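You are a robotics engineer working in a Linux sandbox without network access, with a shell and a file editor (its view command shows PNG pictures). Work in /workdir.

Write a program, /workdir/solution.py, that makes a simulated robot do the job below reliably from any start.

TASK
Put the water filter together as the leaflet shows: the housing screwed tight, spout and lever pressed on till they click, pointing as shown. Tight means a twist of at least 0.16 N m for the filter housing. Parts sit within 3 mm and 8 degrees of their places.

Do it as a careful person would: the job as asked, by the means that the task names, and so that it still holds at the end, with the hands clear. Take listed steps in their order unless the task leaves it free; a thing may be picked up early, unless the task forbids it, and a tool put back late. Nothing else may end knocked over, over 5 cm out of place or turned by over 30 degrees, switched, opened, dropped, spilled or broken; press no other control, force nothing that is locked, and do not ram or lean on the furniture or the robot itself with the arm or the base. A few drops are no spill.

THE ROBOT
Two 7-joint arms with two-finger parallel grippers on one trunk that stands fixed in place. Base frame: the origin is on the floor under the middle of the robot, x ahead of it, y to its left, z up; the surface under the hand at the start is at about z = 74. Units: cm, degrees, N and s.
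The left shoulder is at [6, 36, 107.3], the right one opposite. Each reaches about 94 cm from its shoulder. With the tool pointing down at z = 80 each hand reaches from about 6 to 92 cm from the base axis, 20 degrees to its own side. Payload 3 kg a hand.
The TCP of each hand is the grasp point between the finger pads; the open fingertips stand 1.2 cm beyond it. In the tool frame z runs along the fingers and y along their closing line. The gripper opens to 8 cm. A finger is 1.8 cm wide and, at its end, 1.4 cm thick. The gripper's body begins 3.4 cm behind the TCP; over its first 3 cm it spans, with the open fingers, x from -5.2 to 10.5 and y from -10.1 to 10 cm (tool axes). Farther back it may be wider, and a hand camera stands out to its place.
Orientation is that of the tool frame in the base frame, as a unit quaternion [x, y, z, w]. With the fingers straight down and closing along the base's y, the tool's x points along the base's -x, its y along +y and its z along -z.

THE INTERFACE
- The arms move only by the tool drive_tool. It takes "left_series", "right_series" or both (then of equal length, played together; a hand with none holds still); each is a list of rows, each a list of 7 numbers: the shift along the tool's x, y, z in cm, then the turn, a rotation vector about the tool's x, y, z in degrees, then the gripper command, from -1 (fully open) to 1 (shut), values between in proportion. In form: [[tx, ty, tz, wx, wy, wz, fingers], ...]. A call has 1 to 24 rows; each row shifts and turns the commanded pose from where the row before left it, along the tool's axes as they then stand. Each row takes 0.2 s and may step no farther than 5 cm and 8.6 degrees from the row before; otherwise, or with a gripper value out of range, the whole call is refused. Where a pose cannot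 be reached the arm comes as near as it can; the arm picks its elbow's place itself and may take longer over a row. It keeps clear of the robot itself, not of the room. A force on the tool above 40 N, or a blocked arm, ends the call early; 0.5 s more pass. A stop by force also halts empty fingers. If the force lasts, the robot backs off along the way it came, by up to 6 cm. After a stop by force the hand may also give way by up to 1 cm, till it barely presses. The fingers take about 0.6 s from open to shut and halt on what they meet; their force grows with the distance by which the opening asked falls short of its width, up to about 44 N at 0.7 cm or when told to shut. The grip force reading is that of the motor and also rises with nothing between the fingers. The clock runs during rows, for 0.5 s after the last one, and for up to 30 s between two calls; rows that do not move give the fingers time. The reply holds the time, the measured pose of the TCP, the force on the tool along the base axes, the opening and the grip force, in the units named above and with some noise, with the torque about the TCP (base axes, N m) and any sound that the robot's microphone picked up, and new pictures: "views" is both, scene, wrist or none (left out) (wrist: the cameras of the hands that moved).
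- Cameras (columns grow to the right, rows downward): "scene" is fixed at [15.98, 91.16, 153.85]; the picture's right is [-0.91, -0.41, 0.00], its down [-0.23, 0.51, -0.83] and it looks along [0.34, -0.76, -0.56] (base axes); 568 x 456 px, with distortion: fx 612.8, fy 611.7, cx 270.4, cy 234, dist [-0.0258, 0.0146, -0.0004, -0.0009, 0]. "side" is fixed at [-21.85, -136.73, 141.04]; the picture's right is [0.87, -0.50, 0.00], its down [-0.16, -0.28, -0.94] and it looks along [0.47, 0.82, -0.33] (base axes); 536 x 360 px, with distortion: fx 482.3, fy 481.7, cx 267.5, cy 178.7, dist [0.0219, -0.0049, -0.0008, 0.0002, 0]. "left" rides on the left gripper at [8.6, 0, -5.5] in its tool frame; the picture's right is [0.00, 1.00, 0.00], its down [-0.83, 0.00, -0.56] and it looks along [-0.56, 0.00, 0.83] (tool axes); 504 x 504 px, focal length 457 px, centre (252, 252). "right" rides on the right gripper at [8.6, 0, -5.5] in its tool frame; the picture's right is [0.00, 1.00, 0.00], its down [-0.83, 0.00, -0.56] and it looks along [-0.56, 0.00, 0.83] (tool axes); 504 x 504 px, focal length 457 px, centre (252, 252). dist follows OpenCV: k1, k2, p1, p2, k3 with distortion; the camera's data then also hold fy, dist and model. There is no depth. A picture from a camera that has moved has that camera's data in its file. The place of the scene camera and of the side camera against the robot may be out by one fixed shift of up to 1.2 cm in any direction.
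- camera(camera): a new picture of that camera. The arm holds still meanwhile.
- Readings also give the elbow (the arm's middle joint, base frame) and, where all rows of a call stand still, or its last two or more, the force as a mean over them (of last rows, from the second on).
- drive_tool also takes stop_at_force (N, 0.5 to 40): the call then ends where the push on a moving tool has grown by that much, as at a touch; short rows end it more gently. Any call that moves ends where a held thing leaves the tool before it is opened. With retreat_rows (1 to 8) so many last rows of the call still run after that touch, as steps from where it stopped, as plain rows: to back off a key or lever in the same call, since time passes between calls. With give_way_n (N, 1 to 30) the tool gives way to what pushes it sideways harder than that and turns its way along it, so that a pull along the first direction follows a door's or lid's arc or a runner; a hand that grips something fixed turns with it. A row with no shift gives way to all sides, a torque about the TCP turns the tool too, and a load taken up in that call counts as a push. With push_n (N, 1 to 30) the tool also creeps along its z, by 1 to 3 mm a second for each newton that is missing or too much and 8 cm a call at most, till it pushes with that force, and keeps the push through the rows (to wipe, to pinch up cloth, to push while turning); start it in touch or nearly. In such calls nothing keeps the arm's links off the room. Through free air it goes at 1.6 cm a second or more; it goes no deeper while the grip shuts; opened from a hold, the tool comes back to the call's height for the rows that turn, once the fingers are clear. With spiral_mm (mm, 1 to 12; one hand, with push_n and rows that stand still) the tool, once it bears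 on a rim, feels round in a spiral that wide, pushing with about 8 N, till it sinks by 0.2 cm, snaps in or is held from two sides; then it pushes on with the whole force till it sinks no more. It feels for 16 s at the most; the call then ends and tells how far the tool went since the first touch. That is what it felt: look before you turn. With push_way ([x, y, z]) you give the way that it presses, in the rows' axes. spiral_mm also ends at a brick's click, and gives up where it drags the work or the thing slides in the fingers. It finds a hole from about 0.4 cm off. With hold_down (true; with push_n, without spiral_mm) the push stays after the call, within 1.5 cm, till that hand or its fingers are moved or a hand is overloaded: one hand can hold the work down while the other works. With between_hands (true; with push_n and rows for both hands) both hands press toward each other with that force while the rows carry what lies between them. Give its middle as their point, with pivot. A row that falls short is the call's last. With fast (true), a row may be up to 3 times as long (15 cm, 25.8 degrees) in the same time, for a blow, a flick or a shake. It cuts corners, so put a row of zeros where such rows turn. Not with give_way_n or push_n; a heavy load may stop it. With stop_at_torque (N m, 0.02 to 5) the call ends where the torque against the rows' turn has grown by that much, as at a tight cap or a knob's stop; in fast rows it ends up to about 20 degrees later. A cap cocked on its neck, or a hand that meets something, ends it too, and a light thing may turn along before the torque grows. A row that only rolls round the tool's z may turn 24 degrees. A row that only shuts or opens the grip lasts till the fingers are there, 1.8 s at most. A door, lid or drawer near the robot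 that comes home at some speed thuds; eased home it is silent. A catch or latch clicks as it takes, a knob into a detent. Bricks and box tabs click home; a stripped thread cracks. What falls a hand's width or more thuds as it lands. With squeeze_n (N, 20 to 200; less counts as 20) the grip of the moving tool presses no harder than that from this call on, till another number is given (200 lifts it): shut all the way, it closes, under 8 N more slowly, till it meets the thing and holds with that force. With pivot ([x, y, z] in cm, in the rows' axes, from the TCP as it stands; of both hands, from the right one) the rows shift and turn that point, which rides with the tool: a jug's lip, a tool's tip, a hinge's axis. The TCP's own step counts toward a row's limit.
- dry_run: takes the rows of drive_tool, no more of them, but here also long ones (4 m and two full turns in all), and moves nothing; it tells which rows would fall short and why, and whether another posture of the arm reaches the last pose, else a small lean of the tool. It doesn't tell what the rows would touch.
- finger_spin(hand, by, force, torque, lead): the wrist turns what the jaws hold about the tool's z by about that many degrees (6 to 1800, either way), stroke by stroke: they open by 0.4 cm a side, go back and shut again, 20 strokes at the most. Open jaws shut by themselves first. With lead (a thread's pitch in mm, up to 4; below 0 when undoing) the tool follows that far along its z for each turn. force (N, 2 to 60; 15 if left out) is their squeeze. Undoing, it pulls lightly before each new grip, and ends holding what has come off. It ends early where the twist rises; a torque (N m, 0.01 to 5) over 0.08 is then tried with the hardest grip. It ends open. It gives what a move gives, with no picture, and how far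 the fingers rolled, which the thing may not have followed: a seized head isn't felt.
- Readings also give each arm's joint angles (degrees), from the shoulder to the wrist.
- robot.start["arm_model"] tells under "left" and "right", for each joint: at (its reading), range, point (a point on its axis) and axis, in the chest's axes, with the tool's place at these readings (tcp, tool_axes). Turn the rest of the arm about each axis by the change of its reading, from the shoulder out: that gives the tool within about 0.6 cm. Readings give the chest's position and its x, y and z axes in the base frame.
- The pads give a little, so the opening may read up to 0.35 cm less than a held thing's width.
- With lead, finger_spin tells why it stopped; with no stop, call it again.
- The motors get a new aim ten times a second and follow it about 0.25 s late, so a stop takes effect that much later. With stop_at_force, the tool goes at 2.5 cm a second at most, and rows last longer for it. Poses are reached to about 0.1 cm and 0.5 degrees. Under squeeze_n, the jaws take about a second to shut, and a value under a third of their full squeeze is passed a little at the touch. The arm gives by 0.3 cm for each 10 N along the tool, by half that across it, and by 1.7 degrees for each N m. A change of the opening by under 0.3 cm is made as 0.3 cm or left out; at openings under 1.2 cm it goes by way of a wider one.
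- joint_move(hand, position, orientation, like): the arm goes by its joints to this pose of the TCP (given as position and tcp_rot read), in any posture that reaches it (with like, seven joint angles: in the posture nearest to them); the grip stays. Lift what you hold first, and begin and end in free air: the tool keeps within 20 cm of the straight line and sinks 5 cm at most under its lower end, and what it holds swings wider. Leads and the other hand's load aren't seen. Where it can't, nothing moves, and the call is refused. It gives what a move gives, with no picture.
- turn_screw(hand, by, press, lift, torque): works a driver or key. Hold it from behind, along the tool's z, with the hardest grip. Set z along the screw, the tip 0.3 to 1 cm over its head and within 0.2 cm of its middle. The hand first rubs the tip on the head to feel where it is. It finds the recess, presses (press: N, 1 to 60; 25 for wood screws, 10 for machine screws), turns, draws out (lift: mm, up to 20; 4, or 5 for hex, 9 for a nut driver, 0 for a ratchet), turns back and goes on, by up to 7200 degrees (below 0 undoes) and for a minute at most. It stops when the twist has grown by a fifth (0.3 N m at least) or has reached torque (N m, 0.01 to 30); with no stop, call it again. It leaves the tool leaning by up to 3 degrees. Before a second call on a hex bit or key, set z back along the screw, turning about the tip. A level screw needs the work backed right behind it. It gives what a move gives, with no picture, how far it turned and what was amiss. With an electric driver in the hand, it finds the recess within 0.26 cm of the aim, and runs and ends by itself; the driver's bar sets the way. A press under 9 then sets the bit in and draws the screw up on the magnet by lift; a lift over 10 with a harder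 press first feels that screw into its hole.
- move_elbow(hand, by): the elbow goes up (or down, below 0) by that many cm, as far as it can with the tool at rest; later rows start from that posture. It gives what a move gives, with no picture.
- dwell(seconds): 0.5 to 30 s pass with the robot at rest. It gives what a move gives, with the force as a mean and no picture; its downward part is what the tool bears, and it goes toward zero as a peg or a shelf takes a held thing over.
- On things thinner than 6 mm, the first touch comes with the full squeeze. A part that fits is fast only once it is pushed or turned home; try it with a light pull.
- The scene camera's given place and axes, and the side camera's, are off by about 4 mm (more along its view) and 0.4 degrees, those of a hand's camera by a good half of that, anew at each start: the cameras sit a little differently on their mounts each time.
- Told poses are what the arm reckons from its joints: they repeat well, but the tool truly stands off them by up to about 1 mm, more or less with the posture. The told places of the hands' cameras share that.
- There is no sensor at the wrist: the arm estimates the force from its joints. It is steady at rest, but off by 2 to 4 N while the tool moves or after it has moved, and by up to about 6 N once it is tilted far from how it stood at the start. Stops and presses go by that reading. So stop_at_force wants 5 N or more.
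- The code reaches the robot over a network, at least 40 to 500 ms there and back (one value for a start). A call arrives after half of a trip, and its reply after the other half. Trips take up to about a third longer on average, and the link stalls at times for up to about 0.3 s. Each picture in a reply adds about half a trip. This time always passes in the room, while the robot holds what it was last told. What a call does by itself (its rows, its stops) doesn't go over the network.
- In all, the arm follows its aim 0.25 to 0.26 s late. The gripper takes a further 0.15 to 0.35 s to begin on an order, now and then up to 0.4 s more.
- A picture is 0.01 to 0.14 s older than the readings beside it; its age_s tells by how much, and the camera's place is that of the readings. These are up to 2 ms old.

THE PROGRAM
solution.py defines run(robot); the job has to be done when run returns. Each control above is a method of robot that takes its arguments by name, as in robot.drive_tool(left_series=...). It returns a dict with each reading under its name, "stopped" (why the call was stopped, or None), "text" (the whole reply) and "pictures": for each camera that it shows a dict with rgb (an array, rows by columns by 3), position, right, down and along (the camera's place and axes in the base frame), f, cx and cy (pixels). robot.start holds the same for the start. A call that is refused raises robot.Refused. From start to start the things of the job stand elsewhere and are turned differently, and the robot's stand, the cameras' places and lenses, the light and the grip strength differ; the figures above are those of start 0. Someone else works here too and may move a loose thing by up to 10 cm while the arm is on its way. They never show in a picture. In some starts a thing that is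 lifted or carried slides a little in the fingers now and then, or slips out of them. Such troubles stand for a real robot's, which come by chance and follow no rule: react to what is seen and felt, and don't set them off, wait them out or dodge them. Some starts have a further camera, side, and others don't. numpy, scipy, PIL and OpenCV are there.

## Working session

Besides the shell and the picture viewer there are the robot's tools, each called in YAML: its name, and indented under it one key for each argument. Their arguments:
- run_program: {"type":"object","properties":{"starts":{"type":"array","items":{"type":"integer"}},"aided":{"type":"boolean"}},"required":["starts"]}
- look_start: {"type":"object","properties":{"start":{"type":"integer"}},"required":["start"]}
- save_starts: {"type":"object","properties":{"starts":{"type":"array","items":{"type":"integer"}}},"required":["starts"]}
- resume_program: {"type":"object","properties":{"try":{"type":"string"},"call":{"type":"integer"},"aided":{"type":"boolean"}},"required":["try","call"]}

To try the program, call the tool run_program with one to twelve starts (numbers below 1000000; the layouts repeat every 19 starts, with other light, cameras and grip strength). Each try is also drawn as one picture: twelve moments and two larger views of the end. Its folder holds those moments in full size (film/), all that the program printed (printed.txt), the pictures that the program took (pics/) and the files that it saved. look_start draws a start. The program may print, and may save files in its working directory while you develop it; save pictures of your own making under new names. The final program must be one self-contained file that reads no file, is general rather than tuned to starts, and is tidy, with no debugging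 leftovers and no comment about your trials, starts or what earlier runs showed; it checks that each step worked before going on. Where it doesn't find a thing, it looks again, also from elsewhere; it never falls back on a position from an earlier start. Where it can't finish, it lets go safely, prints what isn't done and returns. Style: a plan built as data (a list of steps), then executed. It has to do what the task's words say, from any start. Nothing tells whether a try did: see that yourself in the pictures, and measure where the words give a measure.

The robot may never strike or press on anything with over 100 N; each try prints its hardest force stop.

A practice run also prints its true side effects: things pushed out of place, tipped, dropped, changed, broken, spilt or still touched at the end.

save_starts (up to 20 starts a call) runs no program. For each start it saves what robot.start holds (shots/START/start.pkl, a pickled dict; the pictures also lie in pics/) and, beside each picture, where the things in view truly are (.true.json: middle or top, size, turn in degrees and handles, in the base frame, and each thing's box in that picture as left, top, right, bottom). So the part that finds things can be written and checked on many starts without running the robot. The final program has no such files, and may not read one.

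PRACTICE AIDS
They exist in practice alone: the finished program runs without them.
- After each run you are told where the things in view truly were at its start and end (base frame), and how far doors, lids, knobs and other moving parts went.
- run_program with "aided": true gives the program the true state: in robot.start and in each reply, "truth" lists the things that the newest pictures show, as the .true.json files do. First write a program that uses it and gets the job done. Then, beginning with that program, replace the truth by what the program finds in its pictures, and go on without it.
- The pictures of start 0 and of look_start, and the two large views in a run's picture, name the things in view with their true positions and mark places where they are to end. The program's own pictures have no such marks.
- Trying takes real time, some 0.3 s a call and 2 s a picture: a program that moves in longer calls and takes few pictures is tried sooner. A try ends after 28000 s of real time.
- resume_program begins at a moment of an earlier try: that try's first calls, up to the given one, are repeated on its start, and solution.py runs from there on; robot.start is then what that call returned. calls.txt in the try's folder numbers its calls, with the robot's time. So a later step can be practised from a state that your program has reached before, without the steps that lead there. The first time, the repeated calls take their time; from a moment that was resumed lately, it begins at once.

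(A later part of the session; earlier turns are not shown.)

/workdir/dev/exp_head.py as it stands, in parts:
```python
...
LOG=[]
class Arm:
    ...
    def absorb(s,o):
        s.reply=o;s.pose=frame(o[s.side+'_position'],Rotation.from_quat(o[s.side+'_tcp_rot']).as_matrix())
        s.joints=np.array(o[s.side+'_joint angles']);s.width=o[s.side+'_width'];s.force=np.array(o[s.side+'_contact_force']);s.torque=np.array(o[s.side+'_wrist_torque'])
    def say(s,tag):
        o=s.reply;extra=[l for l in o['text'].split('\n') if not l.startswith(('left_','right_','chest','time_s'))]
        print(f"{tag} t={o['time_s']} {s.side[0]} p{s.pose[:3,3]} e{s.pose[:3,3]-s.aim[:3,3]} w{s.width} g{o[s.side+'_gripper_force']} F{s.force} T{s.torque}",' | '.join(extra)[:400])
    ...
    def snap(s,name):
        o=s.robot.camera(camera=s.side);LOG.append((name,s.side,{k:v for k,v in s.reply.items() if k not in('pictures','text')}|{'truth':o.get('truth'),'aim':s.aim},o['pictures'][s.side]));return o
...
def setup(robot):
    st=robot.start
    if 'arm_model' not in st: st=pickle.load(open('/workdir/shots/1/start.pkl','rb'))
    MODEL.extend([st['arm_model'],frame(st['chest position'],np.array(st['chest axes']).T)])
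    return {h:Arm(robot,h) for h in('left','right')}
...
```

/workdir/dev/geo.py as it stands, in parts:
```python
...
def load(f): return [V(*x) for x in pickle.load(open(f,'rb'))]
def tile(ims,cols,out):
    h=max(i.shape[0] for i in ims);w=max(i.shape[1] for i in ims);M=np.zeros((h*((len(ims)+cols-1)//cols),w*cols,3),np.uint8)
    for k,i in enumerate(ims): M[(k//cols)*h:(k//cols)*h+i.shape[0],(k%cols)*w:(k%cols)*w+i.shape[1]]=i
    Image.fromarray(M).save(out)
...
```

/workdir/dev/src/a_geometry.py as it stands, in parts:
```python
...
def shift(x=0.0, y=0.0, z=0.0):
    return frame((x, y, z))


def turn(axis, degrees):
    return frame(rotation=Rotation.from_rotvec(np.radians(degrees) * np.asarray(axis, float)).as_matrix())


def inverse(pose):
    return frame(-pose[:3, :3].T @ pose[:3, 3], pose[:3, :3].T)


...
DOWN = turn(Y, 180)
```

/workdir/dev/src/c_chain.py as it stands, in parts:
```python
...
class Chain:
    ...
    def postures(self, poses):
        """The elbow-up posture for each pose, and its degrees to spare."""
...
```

resume_program:
  try: "015_start1"
  call: 181
  aided: true

```text
start 1: the program ran to its end; ended at 404 s after 63 calls; force stops 0; side effects: none; picture: runs/016_start1/film.png
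truly, at the start (base frame, cm): water filter base middle [53.6, 5.1, 76.9], turned -115.0 degrees; rubber seal middle [37.3, 25.8, 74.6], turned -2.0 degrees; carbon cartridge middle [28.8, 12.6, 77.6], turned 120.0 degrees; pleated sleeve middle [55.8, 27.7, 78.2], turned -58.0 degrees; cartridge stopper middle [51.5, -22.8, 75.3], turned 180.0 degrees; filter housing middle [32.8, 0.0, 77.6], turned 42.0 degrees; filter spout middle [37.2, -26.1, 81.1], turned -89.0 degrees; filter lever middle [38.1, 19.1, 74.9], turned 124.0 degrees; upper tier middle [52.5, -40.0, 75.6], turned -180.0 degrees; spout stand middle [37.1, -21.4, 75.3], turned -89.0 degrees; leaflet middle [76.7, -8.2, 87.3], turned -88.0 degrees; divider middle [36.5, -42.9, 77.0], turned -180.0 degrees; divider rack middle [36.5, -45.0, 75.1], turned -90.0 degrees; sesame brittle packet middle [43.5, 41.8, 75.3], turned -2.0 degrees; inner lid middle [52.5, -49.5, 74.9], turned -180.0 degrees
truly, at the end (base frame, cm): water filter base middle [53.2, 5.2, 76.9], turned -121.0 degrees; pleated sleeve middle [54.2, 8.4, 80.8], turned -61.0 degrees; cartridge stopper middle [54.2, 8.4, 85.5], turned 179.0 degrees; filter housing middle [54.2, 8.5, 83.1], turned 83.0 degrees; filter spout middle [50.1, -1.9, 83.0], turned -120.0 degrees; filter lever middle [47.0, 3.6, 78.1], turned -118.0 degrees; spout stand middle [37.0, -21.5, 75.3], turned -90.0 degrees; leaflet middle [76.7, -8.2, 87.3], turned -88.0 degrees; divider middle [36.5, -47.1, 77.0], turned -180.0 degrees; divider middle [36.5, -42.9, 77.0], turned -180.0 degrees; divider rack middle [36.5, -45.0, 75.1], turned -90.0 degrees; omelette cup middle [37.5, -69.5, 76.1], turned -99.0 degrees; inner lid middle [52.5, -49.5, 74.9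], turned -180.0 degrees; rice tier middle [49.5, -65.0, 76.1], turned -90.0 degrees; upper tier middle [52.5, -40.0, 75.6], turned -180.0 degrees; sesame brittle packet middle [43.5, 41.8, 75.3], turned -2.0 degrees
truly, parts that move: teal mailer right inner wall turns from 90 (shut) to 0 (open) degrees: 0 at the start, 0 to 0 on the way, 0 at the end; teal mailer right wall top turns from 90 (shut) to 0 (open) degrees: 0 at the start, 0 to 0 on the way, 0 at the end; teal mailer right outer wall turns from 90 (shut) to 0 (open) degrees: -0 at the start, -0 to -0 on the way, -0 at the end; teal mailer right front ear turns from 90 (shut) to 0 (open) degrees: -0 at the start, -0 to -0 on the way, -0 at the end; teal mailer right back ear turns from 90 (shut) to 0 (open) degrees: 0 at the start, 0 to 0 on the way, 0 at the end; teal mailer right lid wing turns from 90 (shut) to 0 (open) degrees: 0 at the start, 0 to 0 on the way, 0 at the end; teal mailer front wall turns from 90 (shut) to 0 (open) degrees: 0 at the start, 0 to 0 on the way, 0 at the end; teal mailer back wall turns from 90 (shut) to 0 (open) degrees: -0 at the start, -0 to -0 on the way, -0 at the end
.78  3.15 79.55] e[0.01 0.02 0.17] w2.38 g31.6 F[-0.8  0.3  3.5] T[-0.18  0.14  0.29] left joints allow a turn about the tool's z of: [110.0, -320.0]
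   TRUE [('water filter base', [53.2, 5.2, 76.9], -121.0, 0), ('filter lever', [47.0, 3.6, 78.8], -118.0, 1)]
lpress t=391.8 l p[47.78  3.14 79.55] e[0.01 0.01 0.34] w2.38 g31.4 F[-4.2  2.3  9. ] T[-0.16  0.2   0.29] left joints allow a turn about the tool's z of: [110.0, -320.0]
   TRUE [('water filter base', [53.2, 5.2, 76.9], -121.0, 0), ('filter lever', [47.0, 3.6, 78.8], -118.0, 1)]
lpress t=393.0 l p[47.77  3.14 79.54] e[0.   0.01 0.5 ] w2.38 g30.9 F[-5.2  3.5 13.3] T[-0.12  0.23  0.31] left joints allow a turn about the tool's z of: [110.0, -320.0]
   TRUE [('water filter base', [53.2, 5.2, 76.9], -121.0, 0), ('filter lever', [47.0, 3.6, 78.8], -118.0, 1)]
lpress t=394.4 l p[47.77  3.19 78.95] e[0.   0.06 0.08] w2.38 g30.9 F[-1.1  0.9  0.5] T[ 0.01 -0.02  0.24] left joints allow a turn about the tool's z of: [110.0, -320.0]
   TRUE [('water filter base', [53.2, 5.2, 76.9], -121.0, 0), ('filter lever', [47.0, 3.6, 78.1], -118.0, 0)]
lpress t=395.7 l p[47.77  3.15 78.9 ] e[0.   0.02 0.2 ] w2.38 g30.5 F[-3.2  1.8  5. ] T[-0.07  0.3   0.15] left joints allow a turn about the tool's z of: [110.0, -320.0]
   TRUE [('water filter base', [53.2, 5.2, 76.9], -121.0, 0), ('filter lever', [47.0, 3.6, 78.1], -118.0, 0)]
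lpress t=397.0 l p[47.78  3.14 78.89] e[0.01 0.01 0.36] w2.38 g31.2 F[-4.   2.6  9.5] T[-0.05  0.33  0.14] left joints allow a turn about the tool's z of: [110.0, -320.0]
   TRUE [('water filter base', [53.2, 5.2, 76.9], -121.0, 0), ('filter lever', [47.0, 3.6, 78.1], -118.0, 0)]
lpress t=398.2 l p[47.78  3.14 78.89] e[0.01 0.01 0.53] w2.38 g31.2 F[-4.5  3.3 12. ] T[-0.06  0.31  0.14] left joints allow a turn about the tool's z of: [110.0, -320.0]
   TRUE [('water filter base', [53.2, 5.2, 76.9], -121.0, 0), ('filter lever', [47.0, 3.6, 78.1], -118.0, 0)]
eased t=399.6 l p[47.8   3.19 79.34] e[ 0.03  0.06 -0.01] w2.38 g30.5 F[-0.1 -1.6 -1.6] T[-0.04  0.16  0.05] left joints allow a turn about the tool's z of: [110.0, -320.0]
lever_done t=403.2 l p[47.92  3.16 85.44] e[0.15 0.03 0.09] w3.99 g0.1 F[ 2.3  0.1 -1.4] T[-0.3   0.21  0.02] left joints allow a turn about the tool's z of: [100.0, -310.0]
   TRUE [('water filter base', [53.2, 5.2, 76.9], -121.0, 0), ('filter housing', [54.2, 8.5, 83.1], 83.0, 0), ('filter spout', [50.1, -1.9, 83.0], -120.0, 0), ('filter lever', [47.0, 3.6, 78.1], -118.0, 0)]
```

```bash
cd /workdir; cat runs/016_start1/printed.txt | sed 's/[a-z]* joints allow[^]]*\]//' | cut -c1-920 | sed 's/e\[0. 0. 0.\]//; s/water filter //; s/filter //g' | awk '{$1=$1};1'
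```

```text
dict_keys(['base', 'rubber seal', 'carbon cartridge', 'pleated sleeve', 'cartridge stopper', 'housing', 'spout', 'lever'])
press t=332.2 r p[51.3 0.2 85.69] e[ 0. -0.02 0.14] w0.89 g31.1 F[-3.1 -1.8 4.5] T[ 0.18 -0.09 0.06]
TRUE [('base', [53.2, 5.2, 76.9], -121.0, 0), ('spout', [50.1, -1.8, 83.2], -120.0, 1)]
press t=333.6 r p[51.26 0.2 85.66] e[-0.04 -0.02 0.28] w0.89 g30.9 F[-3.6 -2. 7.6] T[ 0.11 -0.07 0.06]
TRUE [('base', [53.2, 5.2, 76.9], -121.0, 0), ('spout', [50.1, -1.8, 83.2], -120.0, 0)]
press t=334.9 r p[51.27 0.21 85.65] e[-0.03 -0.01 0.44] w0.89 g31.0 F[-4.3 -3.1 12.1] T[ 0.04 -0.04 0.06]
TRUE [('base', [53.2, 5.2, 76.9], -121.0, 0), ('spout', [50.1, -1.8, 83.2], -120.0, 1)]
press t=336.2 r p[51.28 0.23 85.64] e[-0.02 0.01 0.6 ] w0.89 g30.8 F[-4.9 -3.9 16.6] T[-0.03 0.02 0.06]
TRUE [('base', [53.2, 5.2, 76.9], -121.0, 0), ('spout', [50.1, -1.8, 83.2], -120.0, 1)]
press t=337.4 r p[51.32 0.23 85.6 ] e[0.02 0.01 0.73] w0.89 g31.0 F[-5.1 -4.1 18.3] T[-0.07 0.06 0.04]
TRUE [('base', [53.2, 5.2, 76.9], -121.0, 0), ('spout', [50.1, -1.8, 83.1], -120.0, 1)]
press t=338.7 r p[51.3 0.21 85.54] e[ 0. -0.01 0.84] w0.89 g31.2 F[-7.3 -7.5 23.5] T[0.15 0.04 0.01] | heard: snap
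TRUE [('base', [53.2, 5.2, 76.9], -121.0, 0), ('spout', [50.1, -1.8, 83.1], -120.0, 1)]
press t=340.0 r p[51.3 0.21 85.53] e[ 0. -0.01 1. ] w0.89 g31.1 F[-7.5 -8. 25. ] T[0.12 0.08 0.01]
TRUE [('base', [53.2, 5.2, 76.9], -121.0, 0), ('spout', [50.1, -1.8, 83.1], -120.0, 1)]
eased t=341.3 r p[51.27 0.18 85.53] e[-0.03 -0.04 0.01] w0.89 g31.0 F[-4.4 -2.5 3.2] T[ 0.15 -0.04 0.01]
TRUE [('base', [53.2, 5.2, 76.9], -121.0, 0), ('spout', [50.1, -1.9, 83.1], -120.0, 1)]
pull t=342.7 r p[51.27 0.19 85.61] e[-0.03 -0.03 -0.31] w0.89 g31.3 F[-2.2 -0.8 -6.8] T[0.13 0.05 0.06]
TRUE [('base', [53.2, 5.2, 76.9], -121.0, 0), ('spout', [50.1, -1.8, 83.2], -120.0, 0)]
spout_done t=348.0 r p[51.29 0.27 91.46] e[-0.01 0.05 -0.06] w3.0 g0.0 F[-1.1 0.3 -2.8] T[-0.1 -0.05 -0.1 ]
TRUE [('base', [53.2, 5.2, 76.9], -121.0, 0), ('spout', [50.1, -1.9, 83.0], -120.0, 0)]
[((290, 20), 0.7), ((290, 15), 0.68), ((110, -25), 0.66), ((290, 25), 0.66), ((115, -25), 0.65), ((295, 25), 0.65), ((105, -25), 0.65), ((120, -30), 0.62), ((110, -30), 0.62), ((290, 30), 0.62), ((105, -30), 0.62), ((285, 30), 0.62), ((115, -30), 0.62), ((295, 30), 0.62), ((295, 20), 0.61), ((120, -35), 0.6), ((300, 35), 0.6), ((115, -35), 0.6), ((295, 35), 0.6), ((125, -35), 0.6), ((305, 35), 0.6), ((105, -35), 0.6), ((285, 35), 0.6), ((100, -35), 0.6), ((280, 35), 0.6), ((290, 35), 0.6), ((110, -35), 0.6), ((100, -30), 0.55), ((300, 30), 0.54), ((300, 25), 0.5), ((120, -25), 0.5), ((285, 25), 0.49), ((285, 20), 0.46), ((280, 30), 0.42), ((125, -30), 0.39), ((115, -20), 0.31), ((95, -35), 0.31), ((275, 35), 0.31), ((310, 35), 0.3), ((130, -35), 0.3)]
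290 15 3.0052169218595495
lever_pre t=368.1 l p[37.3 18.62 81.67] e[0.02 0.04 0.03] w3.99 g0.1 F[-0.8 -0.4 -0.9] T[0. 0.02 0.16]
TRUE [('base', [53.2, 5.2, 76.9], -121.0, 0), ('lever', [38.1, 19.1, 74.9], 124.0, 0)]
lever_at t=371.6 l p[37.3 18.59 75.67] e[0.02 0.01 0.03] w3.99 g0.1 F[-0.3 -0.1 0.9] T[-0.03 0.11 0.17]
TRUE [('base', [53.2, 5.2, 76.9], -121.0, 0), ('lever', [38.1, 19.1, 74.9], 124.0, 0)]
lever_shut t=374.4 l p[37.3 18.59 75.66] e[0.02 0.01 0.02] w2.41 g31.2 F[-0.3 -0.2 0.8] T[-0.03 0.1 0.19]
TRUE [('base', [53.2, 5.2, 76.9], -121.0, 0), ('lever', [38.1, 19.0, 74.9], 124.0, 0)]
lever_lift t=375.7 l p[37.32 18.6 79.6 ] e[ 0.04 0.02 -0.04] w2.41 g30.7 F[ 0.2 -0.1 -0.9] T[-0.17 0.06 0.09]
TRUE [('base', [53.2, 5.2, 76.9], -121.0, 0), ('lever', [38.1, 19.1, 78.9], 124.0, 0)]
lever_hover t=385.7 l p[47.85 3.13 82.78] e[ 0.04 -0.03 0.04] w2.38 g31.5 F[ 1.4 0.3 -0.1] T[-0.19 0.02 0.19]
TRUE [('base', [53.2, 5.2, 76.9], -121.0, 0), ('lever', [47.1, 3.6, 82.0], -118.0, 1)]
lever_low t=386.9 l p[47.92 3.23 80.06] e[0.11 0.07 0.02] w2.38 g31.3 F[0.8 0.8 0.9] T[-0.19 0.03 0.3 ]
TRUE [('base', [53.2, 5.2, 76.9], -121.0, 0), ('lever', [47.1, 3.7, 79.3], -118.0, 1)]
lever_touch 78.74 t=389.1 l p[47.77 3.13 79.55] w2.38 g31.2 F[ 1.1 1.2 -0.2] T[-0.24 0.11 0.27] | stopped in row 5 (left hand): the force on the tool changed by as much as was asked; the commanded pose now lies on the row's line, as far along as the tool got
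TRUE [('base', [53.2, 5.2, 76.9], -121.0, 0), ('lever', [47.0, 3.6, 78.8], -118.0, 1)]
lpress t=390.4 l p[47.78 3.15 79.55] e[0.01 0.02 0.17] w2.38 g31.6 F[-0.8 0.3 3.5] T[-0.18 0.14 0.29]
TRUE [('base', [53.2, 5.2, 76.9], -121.0, 0), ('lever', [47.0, 3.6, 78.8], -118.0, 1)]
lpress t=391.8 l p[47.78 3.14 79.55] e[0.01 0.01 0.34] w2.38 g31.4 F[-4.2 2.3 9. ] T[-0.16 0.2 0.29]
TRUE [('base', [53.2, 5.2, 76.9], -121.0, 0), ('lever', [47.0, 3.6, 78.8], -118.0, 1)]
lpress t=393.0 l p[47.77 3.14 79.54] e[0. 0.01 0.5 ] w2.38 g30.9 F[-5.2 3.5 13.3] T[-0.12 0.23 0.31]
TRUE [('base', [53.2, 5.2, 76.9], -121.0, 0), ('lever', [47.0, 3.6, 78.8], -118.0, 1)]
lpress t=394.4 l p[47.77 3.19 78.95] e[0. 0.06 0.08] w2.38 g30.9 F[-1.1 0.9 0.5] T[ 0.01 -0.02 0.24]
TRUE [('base', [53.2, 5.2, 76.9], -121.0, 0), ('lever', [47.0, 3.6, 78.1], -118.0, 0)]
lpress t=395.7 l p[47.77 3.15 78.9 ] e[0. 0.02 0.2 ] w2.38 g30.5 F[-3.2 1.8 5. ] T[-0.07 0.3 0.15]
TRUE [('base', [53.2, 5.2, 76.9], -121.0, 0), ('lever', [47.0, 3.6, 78.1], -118.0, 0)]
lpress t=397.0 l p[47.78 3.14 78.89] e[0.01 0.01 0.36] w2.38 g31.2 F[-4. 2.6 9.5] T[-0.05 0.33 0.14]
TRUE [('base', [53.2, 5.2, 76.9], -121.0, 0), ('lever', [47.0, 3.6, 78.1], -118.0, 0)]
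lpress t=398.2 l p[47.78 3.14 78.89] e[0.01 0.01 0.53] w2.38 g31.2 F[-4.5 3.3 12. ] T[-0.06 0.31 0.14]
TRUE [('base', [53.2, 5.2, 76.9], -121.0, 0), ('lever', [47.0, 3.6, 78.1], -118.0, 0)]
eased t=399.6 l p[47.8 3.19 79.34] e[ 0.03 0.06 -0.01] w2.38 g30.5 F[-0.1 -1.6 -1.6] T[-0.04 0.16 0.05]
lever_done t=403.2 l p[47.92 3.16 85.44] e[0.15 0.03 0.09] w3.99 g0.1 F[ 2.3 0.1 -1.4] T[-0.3 0.21 0.02]
TRUE [('base', [53.2, 5.2, 76.9], -121.0, 0), ('housing', [54.2, 8.5, 83.1], 83.0, 0), ('spout', [50.1, -1.9, 83.0], -120.0, 0), ('lever', [47.0, 3.6, 78.1], -118.0, 0)]
```

```bash
cd /workdir; python3 - <<'E'
import sys;sys.path.insert(0,'dev')
from geo import *
vs=load('runs/016_start1/log.pkl');print([v.name for v in vs]);print([ (k,v.st[k]) for v in vs for k in v.st if 'heard' in k])
tile([v.rgb[::-1,::-1] for v in vs if v.name.startswith('lever') or v.name=='spout_done'],4,'dev/m1.png')
E
grep -n . runs/016_start1/calls.txt | tail -12
```

```text
['press', 'press', 'press', 'press', 'press', 'press', 'press', 'eased', 'pull', 'spout_done', 'lever_pre', 'lever_at', 'lever_shut', 'lever_lift', 'lever_hover', 'lever_low', 'lever_touch 78.74', 'lpress', 'lpress', 'lpress', 'lpress', 'lpress', 'lpress', 'lpress', 'lever_done']
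[('heard', 'snap')]
233:233 394.6 s camera
234:234 395.7 s drive_tool
235:235 395.9 s camera
236:236 397.0 s drive_tool
237:237 397.2 s camera
238:238 398.2 s drive_tool
239:239 398.5 s camera
240:240 399.6 s drive_tool
241:241 400.9 s drive_tool
242:242 402.1 s drive_tool
243:243 403.2 s drive_tool
244:244 403.4 s camera
```

View /workdir/dev/m1.png

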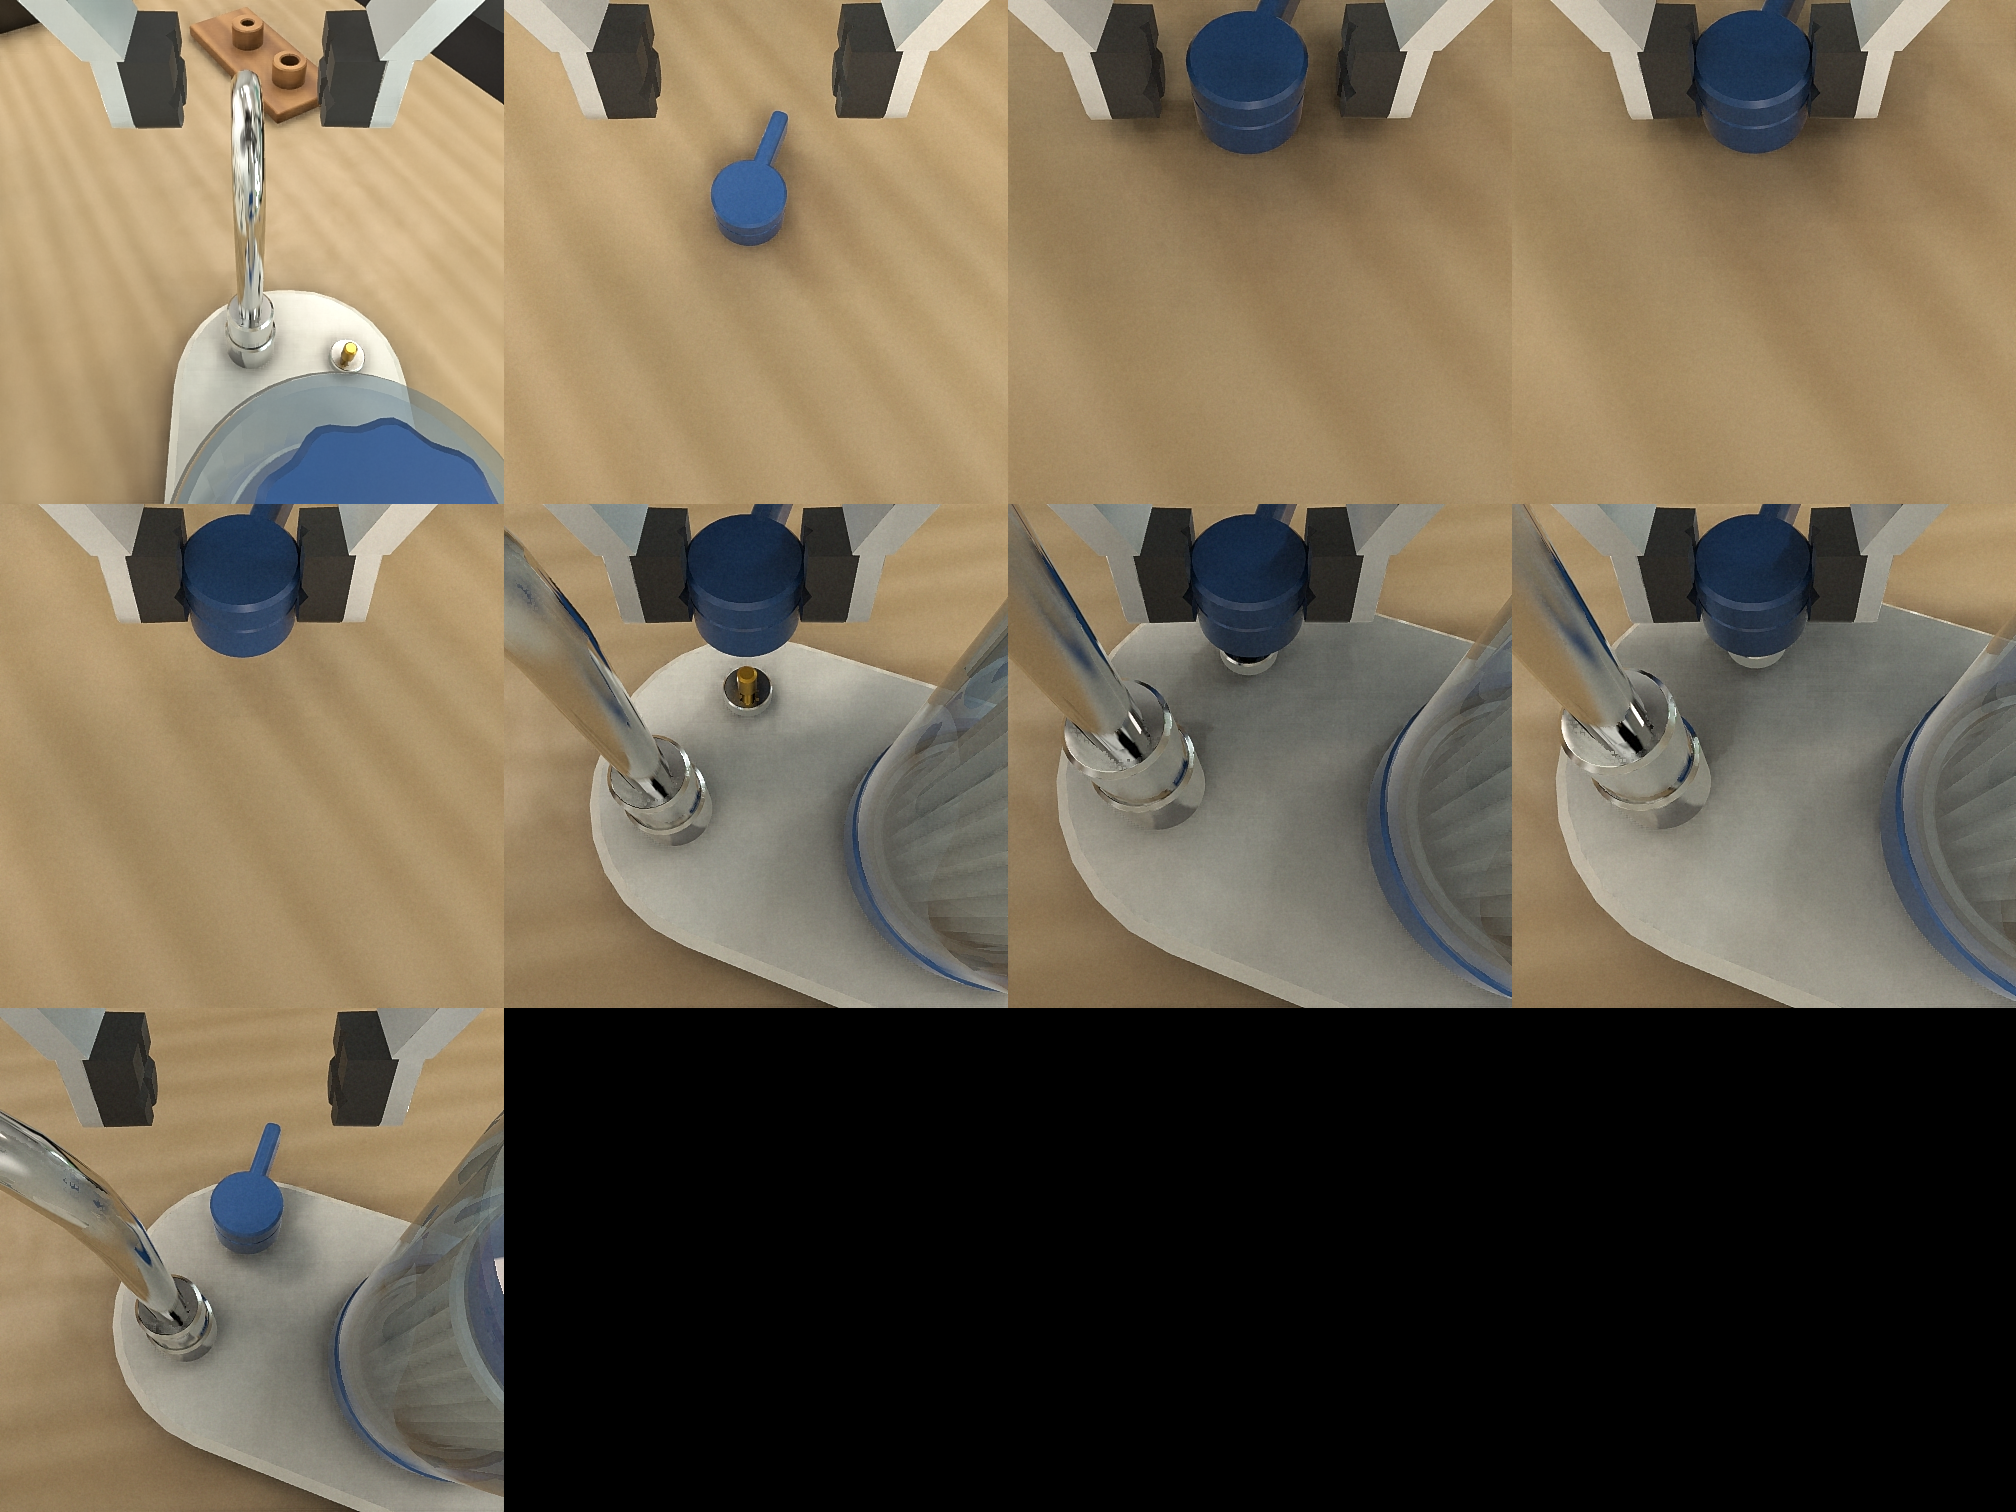

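```bash
cd /workdir; python3 - <<'E'
import re,collections
T=open('dev/list.txt').read().split('== ')[1:]
names=collections.defaultdict(list)
for t in T:
    L=t.split('\n');print(L[0][:75])
    for l in L[1:]:
        m=re.match(r'\s+(.*?)\s+\[(.*?)\] \[(.*?)\] (\S+) (\S+) \[(.*?)\]',l)
        if m: names[m[1]].append((int(L[0].split()[0]),eval(m[2]),eval(m[3]),float(m[4]),eval(m[6])[1]))
for n,v in names.items():
    print(n,len(v),'x',min(a[1][0] for a in v),max(a[1][0] for a in v),'y',min(a[1][1] for a in v),max(a[1][1] for a in v),'top',max(a[4] for a in v))
for a in names['leaflet']: print(a)
E
```

```text
0 [65.71, 16.07, 99.87] [50.8, -33.09, 99.15] scene [ 15.98  91.16 153.85] 
1 [65.02, 21.03, 103.29] [49.46, -27.95, 109.37] scene [  5.2  -61.61 143.6
2 [49.09, 16.2, 99.2] [47.49, -23.82, 106.3] scene [ 24.55 -93.85 156.23] [
3 [50.58, 35.89, 108.94] [54.52, -17.82, 100.6] scene [ -4.88  95.64 150.72
4 [48.71, 16.38, 100.04] [48.67, -30.83, 103.91] scene [ 81.87 -56.04 152.6
5 [50.41, 17.11, 107.72] [60.59, -34.02, 107.22] scene [ 28.21 -61.65 151.6
6 [61.49, 15.03, 107.53] [49.64, -30.19, 107.78] scene [ 43.49  68.83 135.6
7 [60.06, 14.41, 104.84] [52.98, -30.78, 100.93] scene [ -1.99 -74.71 136.6
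8 [42.35, 29.76, 105.72] [48.03, -6.66, 100.99] scene [ 25.54 -63.78 132.07
9 [61.91, 25.23, 105.19] [47.53, -28.16, 103.96] scene [ 34.23  77.44 132.3
10 [52.0, 23.17, 106.26] [47.92, -23.23, 99.41] scene [ 22.23  57.34 148.24
11 [57.52, 17.5, 109.4] [58.83, -37.22, 106.16] scene [ 25.99 -76.1  133.14
12 [54.86, 13.84, 108.01] [55.92, -25.85, 109.47] scene [ 10.31 -63.76 140.
13 [45.72, 32.54, 103.08] [49.82, -15.92, 108.59] scene [ 13.54 -93.89 157.
14 [67.43, 12.12, 102.42] [46.06, -33.94, 104.28] scene [ -8.14  32.62 149.
15 [49.91, 21.97, 103.22] [52.66, -23.53, 98.71] scene [ 90.76  35.69 156.1
16 [54.98, 22.99, 104.96] [64.11, -24.35, 100.03] scene [ 19.3   90.61 170.
17 [50.13, 10.85, 105.35] [45.31, -31.76, 102.2] scene [ 23.44  49.6  141.7
18 [65.46, 20.79, 105.66] [60.76, -24.33, 105.47] scene [ 17.76  64.92 137.
water filter base 19 x 48.0 69.7 y -12.6 17.1 top 79.8
rubber seal 19 x 29.2 65.1 y -19.3 31.0 top 75.2
carbon cartridge 19 x 28.8 71.6 y -13.0 36.8 top 81.3
pleated sleeve 19 x 33.7 79.4 y -1.5 31.5 top 82.4
cartridge stopper 19 x 31.5 68.9 y -25.4 18.0 top 77.8
filter housing 19 x 32.8 72.2 y -37.7 10.2 top 81.2
filter spout 19 x 32.3 57.7 y -37.6 -5.5 top 87.0
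filter lever 19 x 30.3 63.4 y -21.2 33.9 top 75.8
divider 37 x 36.5 51.5 y -57.1 -32.9 top 79.1
spout stand 19 x 33.5 56.8 y -33.3 -1.0 top 76.7
upper tier 19 x 52.5 67.5 y -50.0 -30.0 top 77.2
divider rack 18 x 36.5 51.5 y -55.0 -35.0 top 76.2
sesame brittle packet 19 x 43.5 58.5 y 31.8 51.8 top 76.6
inner lid 17 x 52.5 67.5 y -59.5 -39.5 top 75.8
leaflet 14 x 75.5 92.3 y -9.3 11.5 top 100.5
rice tier 1 x 59.5 59.5 y -60.0 -60.0 top 78.2
(0, (88.7, -6.1, 87.3), (42.0, 19.3, 26.5), -97.0, 100.5)
(1, (76.7, -8.2, 87.3), (42.0, 19.3, 26.5), -88.0, 100.5)
(3, (82.7, 7.0, 87.3), (42.0, 19.3, 26.5), -93.0, 100.5)
(5, (76.8, -9.3, 87.3), (42.0, 19.3, 26.5), -95.0, 100.5)
(6, (92.3, 2.7, 87.3), (42.0, 19.3, 26.5), -92.0, 100.5)
(7, (80.8, -7.5, 87.3), (42.0, 19.3, 26.5), -90.0, 100.5)
(8, (81.8, 8.8, 87.3), (42.0, 19.3, 26.5), -86.0, 100.5)
(9, (77.6, 11.5, 87.3), (42.0, 19.3, 26.5), -92.0, 100.5)
(11, (76.2, 2.5, 87.3), (42.0, 19.3, 26.5), -87.0, 100.5)
(12, (82.0, -6.8, 87.3), (42.0, 19.3, 26.5), -83.0, 100.5)
(14, (75.5, -5.3, 87.3), (42.0, 19.3, 26.5), -83.0, 100.5)
(16, (87.5, 10.1, 87.3), (42.0, 19.3, 26.5), -92.0, 100.5)
(17, (80.1, -4.6, 87.3), (42.0, 19.3, 26.5), -90.0, 100.5)
(18, (84.1, 7.7, 87.3), (42.0, 19.3, 26.5), -92.0, 100.5)
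```

```bash
cd /workdir/dev; cat > t9.py <<'E'
def run(robot):
    try: run2(robot)
    finally: pickle.dump(LOG,open('log.pkl','wb'))
MOUNT=shift(8.56,0,-5.43)@turn(Y,-34.2)
def eye(x,y,pitch,h=50,yaw=0): return shift(x,y,74+h)@turn(Z,yaw)@turn(Y,-pitch)@DOWN@inverse(MOUNT)
def run2(robot):
    A=setup(robot)
    def jm(a,g):
        q,s=a.chain.postures([g]);t=a.reply['time_s']
        a.absorb(robot.joint_move(hand=a.side,position=[float(x) for x in g[:3,3]],orientation=[float(x) for x in Rotation.from_matrix(g[:3,:3]).as_quat()],like=[float(x) for x in q[0]]));a.aim=g
        a.say('jm');print(s,q[0],a.joints)
    for h,s in(('left',1),('right',-1)):
        a=A[h];jm(a,eye(34,33*s,20));a.snap('outer')
    for h,s in(('left',1),('right',-1)):
        a=A[h];jm(a,eye(34,6*s,20));a.snap('near');jm(a,eye(52,16*s,14));a.snap('far')
        if s>0: jm(a,shift(38,52*s,108)@DOWN)
E
cat src/a_geometry.py src/b_solids.py src/c_chain.py exp_head.py t9.py > ../solution.py
```

```text
(no output)
```

run_program:
  starts: [38,39,40,41,42,43,44,45,46,47,48,49]
  aided: true

```text
start 38: the program ran to its end; ended at 19 s after 13 calls; force stops 0; side effects: none; picture: runs/017_start38/film.png
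truly, at the start (base frame, cm): water filter base middle [65.0, -3.1, 76.9], turned -177.0 degrees; rubber seal middle [57.9, -19.3, 74.6], turned 9.0 degrees; carbon cartridge middle [52.9, 12.5, 77.6], turned 59.0 degrees; pleated sleeve middle [53.6, 21.9, 78.2], turned 71.0 degrees; cartridge stopper middle [40.0, -17.3, 75.3], turned -10.0 degrees; filter housing middle [69.0, -21.6, 77.6], turned 28.0 degrees; filter spout middle [50.9, -25.1, 81.1], turned -60.0 degrees; filter lever middle [48.4, -2.5, 74.9], turned -171.0 degrees; spout stand middle [48.6, -21.0, 75.3], turned -60.0 degrees; divider middle [46.5, -47.9, 77.0], turned -180.0 degrees; divider rack middle [46.5, -50.0, 75.1], turned -90.0 degrees; upper tier middle [62.5, -45.0, 75.6], turned -180.0 degrees; sesame brittle packet middle [53.5, 36.8, 75.3], turned -2.0 degrees; leaflet middle [88.7, -6.1, 87.3], turned -97.0 degrees; inner lid middle [62.5, -54.5, 74.9], turned -180.0 degrees
truly, at the end (base frame, cm): water filter base middle [65.0, -3.1, 76.9], turned -177.0 degrees; rubber seal middle [57.9, -19.3, 74.6], turned 9.0 degrees; carbon cartridge middle [52.9, 12.5, 77.6], turned 59.0 degrees; pleated sleeve middle [53.6, 21.9, 78.2], turned 71.0 degrees; cartridge stopper middle [40.0, -17.3, 75.3], turned -10.0 degrees; filter housing middle [69.0, -21.6, 77.6], turned 28.0 degrees; filter spout middle [50.9, -25.1, 81.1], turned -60.0 degrees; filter lever middle [48.4, -2.5, 74.9], turned -171.0 degrees; teal mailer right front ear middle [40.6, 53.4, 74.1], turned to -0.0 degrees (shut 90.0, open 0.0); teal mailer right outer wall middle [48.5, 52.8, 74.1], turned to -0.0 degrees (shut 90.0, open 0.0); teal mailer right wall top middle [48.5, 49.8, 74.1], turned to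 0.0 degrees (shut 90.0, open 0.0); teal mailer right inner wall middle [48.5, 46.9, 74.1], turned to 0.0 degrees (shut 90.0, open 0.0); teal mailer front wall middle [40.5, 64.0, 74.1], turned to 0.0 degrees (shut 90.0, open 0.0); teal mailer middle [48.5, 64.0, 74.1], turned -90.0 degrees; teal mailer right back ear middle [56.4, 53.4, 74.1], turned to 0.0 degrees (shut 90.0, open 0.0); sesame brittle packet middle [53.5, 36.8, 75.3], turned -2.0 degrees
truly, parts that move: teal mailer right front ear turns from 90 (shut) to 0 (open) degrees: -0 at the start, -0 to -0 on the way, -0 at the end; teal mailer right outer wall turns from 90 (shut) to 0 (open) degrees: -0 at the start, -0 to -0 on the way, -0 at the end; teal mailer right wall top turns from 90 (shut) to 0 (open) degrees: 0 at the start, 0 to 0 on the way, 0 at the end; teal mailer right inner wall turns from 90 (shut) to 0 (open) degrees: 0 at the start, 0 to 0 on the way, 0 at the end; teal mailer front wall turns from 90 (shut) to 0 (open) degrees: 0 at the start, 0 to 0 on the way, 0 at the end; teal mailer right back ear turns from 90 (shut) to 0 (open) degrees: 0 at the start, 0 to 0 on the way, 0 at the end
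jm t=2.0 l p[ 41.    32.97 116.64] e[ 0.03 -0.03  0.  ] w7.99 g0.0 F[ 2.  -2.1 -0.3] T[0.39 0.53 0.03] 
[70.62] [ -4.37 -28.38   7.05 130.52   3.69  91.91   1.06] [ -4.4 -28.6   7.2 130.7   3.6  91.6   1. ]
jm t=4.1 r p[ 40.93 -33.   116.64] e[-0.04  0.    0.  ] w7.99 g0.0 F[-0.3 -0.3  1.6] T[0.16 0.09 0.07] 
[70.55] [ -4.45 -28.45   7.05 130.57   3.69  91.92   1.04] [ -4.  -28.6   6.7 130.7   3.6  91.8   1.1]
jm t=7.0 l p[ 41.02   6.07 116.66] e[0.05 0.07 0.02] w7.99 g0.0 F[ 0.3 -0.5 -0.8] T[-0.12  0.33 -0.02] 
[82.95] [ 28.78 -10.89   7.46 114.95   9.69  87.48  34.52] [ 27.4 -10.9   8.7 114.9   9.8  87.6  34.5]
jm t=9.8 l p[ 58.13  15.98 115.96] e[-0.03 -0.02  0.01] w7.99 g0.1 F[ 0.2 -1.1 -1.4] T[0.2  0.28 0.06] 
[54.41] [11.42 12.95  8.15 86.41  4.92 99.81 19.66] [12.1 12.9  7.4 86.5  4.9 99.8 19.4]
jm t=12.8 l p[ 37.95  52.07 108.02] e[-0.05  0.07  0.02] w7.99 g0.1 F[ 1.5 -2.6 -0.9] T[0.33 0.35 0.03] 
[47.2] [-33.87 -34.87   6.72 150.4    4.25  64.35 -30.23] [-34.5 -34.8   7.1 150.3   4.6  64.7 -30.8]
jm t=15.4 r p[ 40.96  -6.02 116.69] e[-0.01 -0.02  0.05] w7.99 g0.1 F[ 0.7 -2.2  1.3] T[0.18 0.16 0.15] 
[83.02] [ 28.73 -10.94   7.46 115.02   9.7   87.48  34.53] [ 28.2 -11.    8.  115.    9.7  87.4  34.5]
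jm t=18.2 r p[ 58.11 -16.   116.02] e[-0.05  0.    0.07] w7.99 g0.0 F[0.8 0.1 1.2] T[0.09 0.12 0.12] 
[54.51] [11.35 12.89  8.15 86.51  4.92 99.78 19.66] [11.2 12.8  8.3 86.6  5.  99.7 19.6]

start 39: the program ran to its end; ended at 19 s after 13 calls; force stops 0; side effects: none; picture: runs/017_start39/film.png
truly, at the start (base frame, cm): water filter base middle [53.6, 5.1, 76.9], turned -115.0 degrees; rubber seal middle [37.3, 25.8, 74.6], turned -2.0 degrees; carbon cartridge middle [28.8, 12.6, 77.6], turned 120.0 degrees; pleated sleeve middle [55.8, 27.7, 78.2], turned -58.0 degrees; cartridge stopper middle [51.5, -22.8, 75.3], turned 180.0 degrees; filter housing middle [32.8, 0.0, 77.6], turned 42.0 degrees; filter spout middle [37.2, -26.1, 81.1], turned -89.0 degrees; filter lever middle [38.1, 19.1, 74.9], turned 124.0 degrees; spout stand middle [37.1, -21.4, 75.3], turned -89.0 degrees; upper tier middle [52.5, -40.0, 75.6], turned -180.0 degrees; divider middle [36.5, -42.9, 77.0], turned -180.0 degrees; leaflet middle [76.7, -8.2, 87.3], turned -88.0 degrees; divider middle [36.5, -47.1, 77.0], turned -180.0 degrees; divider rack middle [36.5, -45.0, 75.1], turned -90.0 degrees; inner lid middle [52.5, -49.5, 74.9], turned -180.0 degrees; sesame brittle packet middle [43.5, 41.8, 75.3], turned -2.0 degrees
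truly, at the end (base frame, cm): water filter base middle [53.6, 5.1, 76.9], turned -115.0 degrees; rubber seal middle [37.3, 25.8, 74.6], turned -2.0 degrees; carbon cartridge middle [28.8, 12.6, 77.6], turned 120.0 degrees; pleated sleeve middle [55.8, 27.7, 78.2], turned -58.0 degrees; cartridge stopper middle [51.5, -22.8, 75.3], turned 180.0 degrees; filter housing middle [32.8, 0.0, 77.6], turned 42.0 degrees; filter spout middle [37.2, -26.1, 81.1], turned -89.0 degrees; filter lever middle [38.1, 19.1, 74.9], turned 124.0 degrees; teal mailer right inner wall middle [38.5, 51.8, 74.1], turned to 0.0 degrees (shut 90.0, open 0.0); teal mailer right wall top middle [38.5, 54.8, 74.1], turned to 0.0 degrees (shut 90.0, open 0.0); teal mailer right outer wall middle [38.5, 57.8, 74.1], turned to -0.0 degrees (shut 90.0, open 0.0); sesame brittle packet middle [43.5, 41.8, 75.3], turned -2.0 degrees; teal mailer right front ear middle [30.6, 58.4, 74.1], turned to -0.0 degrees (shut 90.0, open 0.0); teal mailer right back ear middle [46.4, 58.4, 74.1], turned to 0.0 degrees (shut 90.0, open 0.0); teal mailer middle [38.5, 69.0, 74.1], turned -90.0 degrees; teal mailer right lid wing middle [54.5, 59.7, 74.1], turned to 0.0 degrees (shut 90.0, open 0.0)
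truly, parts that move: teal mailer right inner wall turns from 90 (shut) to 0 (open) degrees: 0 at the start, 0 to 0 on the way, 0 at the end; teal mailer right wall top turns from 90 (shut) to 0 (open) degrees: 0 at the start, 0 to 0 on the way, 0 at the end; teal mailer right outer wall turns from 90 (shut) to 0 (open) degrees: -0 at the start, -0 to -0 on the way, -0 at the end; teal mailer right front ear turns from 90 (shut) to 0 (open) degrees: -0 at the start, -0 to -0 on the way, -0 at the end; teal mailer right back ear turns from 90 (shut) to 0 (open) degrees: 0 at the start, 0 to 0 on the way, 0 at the end; teal mailer right lid wing turns from 90 (shut) to 0 (open) degrees: 0 at the start, 0 to 0 on the way, 0 at the end
jm t=1.8 l p[ 41.    33.03 116.67] e[0.03 0.03 0.03] w8.01 g0.1 F[-0.6 -0.6 -2.9] T[ 0.19  0.01 -0.06] 
[70.63] [ -4.41 -28.37   7.06 130.48   3.69  91.92   1.02] [ -4.3 -28.5   6.9 130.6   3.8  91.7   0.9]
jm t=4.1 r p[ 40.92 -33.   116.61] e[-0.05  0.   -0.03] w8.01 g0.1 F[-3.5  0.5  0.2] T[-0.02 -0.02  0.11] 
[70.58] [ -4.4  -28.42   7.05 130.51   3.7   91.94   1.07] [ -4.1 -28.5   6.8 130.7   3.6  91.8   1.3]
jm t=7.3 l p[ 40.99   6.09 116.71] e[0.02 0.09 0.07] w8.01 g0.0 F[ 1.1 -1.7 -0.4] T[0.08 0.04 0.1 ] 
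[82.94] [ 28.75 -10.9    7.46 114.94   9.69  87.51  34.49] [ 27.1 -11.2   8.9 115.2   9.9  87.3  34.4]
jm t=10.4 l p[ 58.17  16.   116.  ] e[0.01 0.   0.05] w8.01 g0.0 F[ 0.1 -0.3 -1.2] T[-0.02 -0.11  0.1 ] 
[54.38] [11.39 12.97  8.15 86.38  4.92 99.84 19.64] [11.7 12.9  7.7 86.4  5.1 99.9 19.4]
jm t=13.8 l p[ 37.98  52.02 108.01] e[-0.02  0.02  0.01] w8.01 g0.1 F[0.7 0.2 0.3] T[ 0.01 -0.01  0.1 ] 
[47.3] [-33.9  -34.82   6.72 150.35   4.26  64.35 -30.25] [-35.1 -34.9   7.7 150.4   5.   64.5 -30.7]
jm t=15.9 r p[ 40.95  -5.96 116.6 ] e[-0.02  0.04 -0.04] w8.01 g0.1 F[-1.4  1.1 -1.4] T[ 0.02 -0.03  0.17] 
[82.94] [ 28.75 -10.9    7.46 114.94   9.7   87.5   34.54] [ 27.3 -11.    8.8 115.   10.1  87.5  34.2]
jm t=18.4 r p[ 58.2  -16.02 115.93] e[ 0.04 -0.02 -0.02] w8.01 g0.0 F[-3.5 -0.1 -0.3] T[-0.01 -0.21  0.1 ] 
[54.41] [11.38 12.94  8.15 86.41  4.93 99.83 19.68] [12.4 12.9  7.  86.4  5.2 99.8 19.4]

start 40: the program ran to its end; ended at 16 s after 13 calls; force stops 0; side effects: none; picture: runs/017_start40/film.png
truly, at the start (base frame, cm): water filter base middle [69.7, 3.2, 76.9], turned -103.0 degrees; rubber seal middle [63.3, -12.3, 74.6], turned 93.0 degrees; carbon cartridge middle [43.8, 18.8, 77.6], turned 153.0 degrees; pleated sleeve middle [55.4, 17.8, 78.2], turned 5.0 degrees; cartridge stopper middle [62.0, -25.0, 75.3], turned 39.0 degrees; filter housing middle [50.8, -1.7, 77.6], turned 40.0 degrees; filter spout middle [49.3, -25.0, 81.1], turned -74.0 degrees; filter lever middle [56.4, 24.9, 74.9], turned 0.0 degrees; spout stand middle [48.0, -20.5, 75.3], turned -74.0 degrees; divider middle [51.5, -42.9, 77.0], turned -180.0 degrees; upper tier middle [67.5, -40.0, 75.6], turned -180.0 degrees; divider middle [51.5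, -47.1, 77.0], turned -180.0 degrees; divider rack middle [51.5, -45.0, 75.1], turned -90.0 degrees; inner lid middle [67.5, -49.5, 74.9], turned -180.0 degrees; sesame brittle packet middle [58.5, 41.8, 75.3], turned -2.0 degrees; leaflet middle [89.2, -0.6, 87.3], turned -89.0 degrees
truly, at the end (base frame, cm): water filter base middle [69.7, 3.2, 76.9], turned -103.0 degrees; rubber seal middle [63.3, -12.3, 74.6], turned 93.0 degrees; carbon cartridge middle [43.8, 18.8, 77.6], turned 153.0 degrees; pleated sleeve middle [55.4, 17.8, 78.2], turned 5.0 degrees; cartridge stopper middle [62.0, -25.0, 75.3], turned 39.0 degrees; filter housing middle [50.8, -1.7, 77.6], turned 40.0 degrees; filter spout middle [49.3, -25.0, 81.1], turned -74.0 degrees; filter lever middle [56.4, 24.9, 74.9], turned 0.0 degrees; teal mailer right inner wall middle [53.5, 51.8, 74.1], turned to 0.0 degrees (shut 90.0, open 0.0); teal mailer right wall top middle [53.5, 54.8, 74.1], turned to 0.0 degrees (shut 90.0, open 0.0); teal mailer right outer wall middle [53.5, 57.7, 74.1], turned to -0.0 degrees (shut 90.0, open 0.0); sesame brittle packet middle [58.5, 41.8, 75.3], turned -2.0 degrees; teal mailer right back ear middle [61.4, 58.4, 74.1], turned to 0.0 degrees (shut 90.0, open 0.0); spout stand middle [48.0, -20.5, 75.3], turned -74.0 degrees; teal mailer back wall middle [61.6, 69.0, 74.1], turned to -0.0 degrees (shut 90.0, open 0.0)
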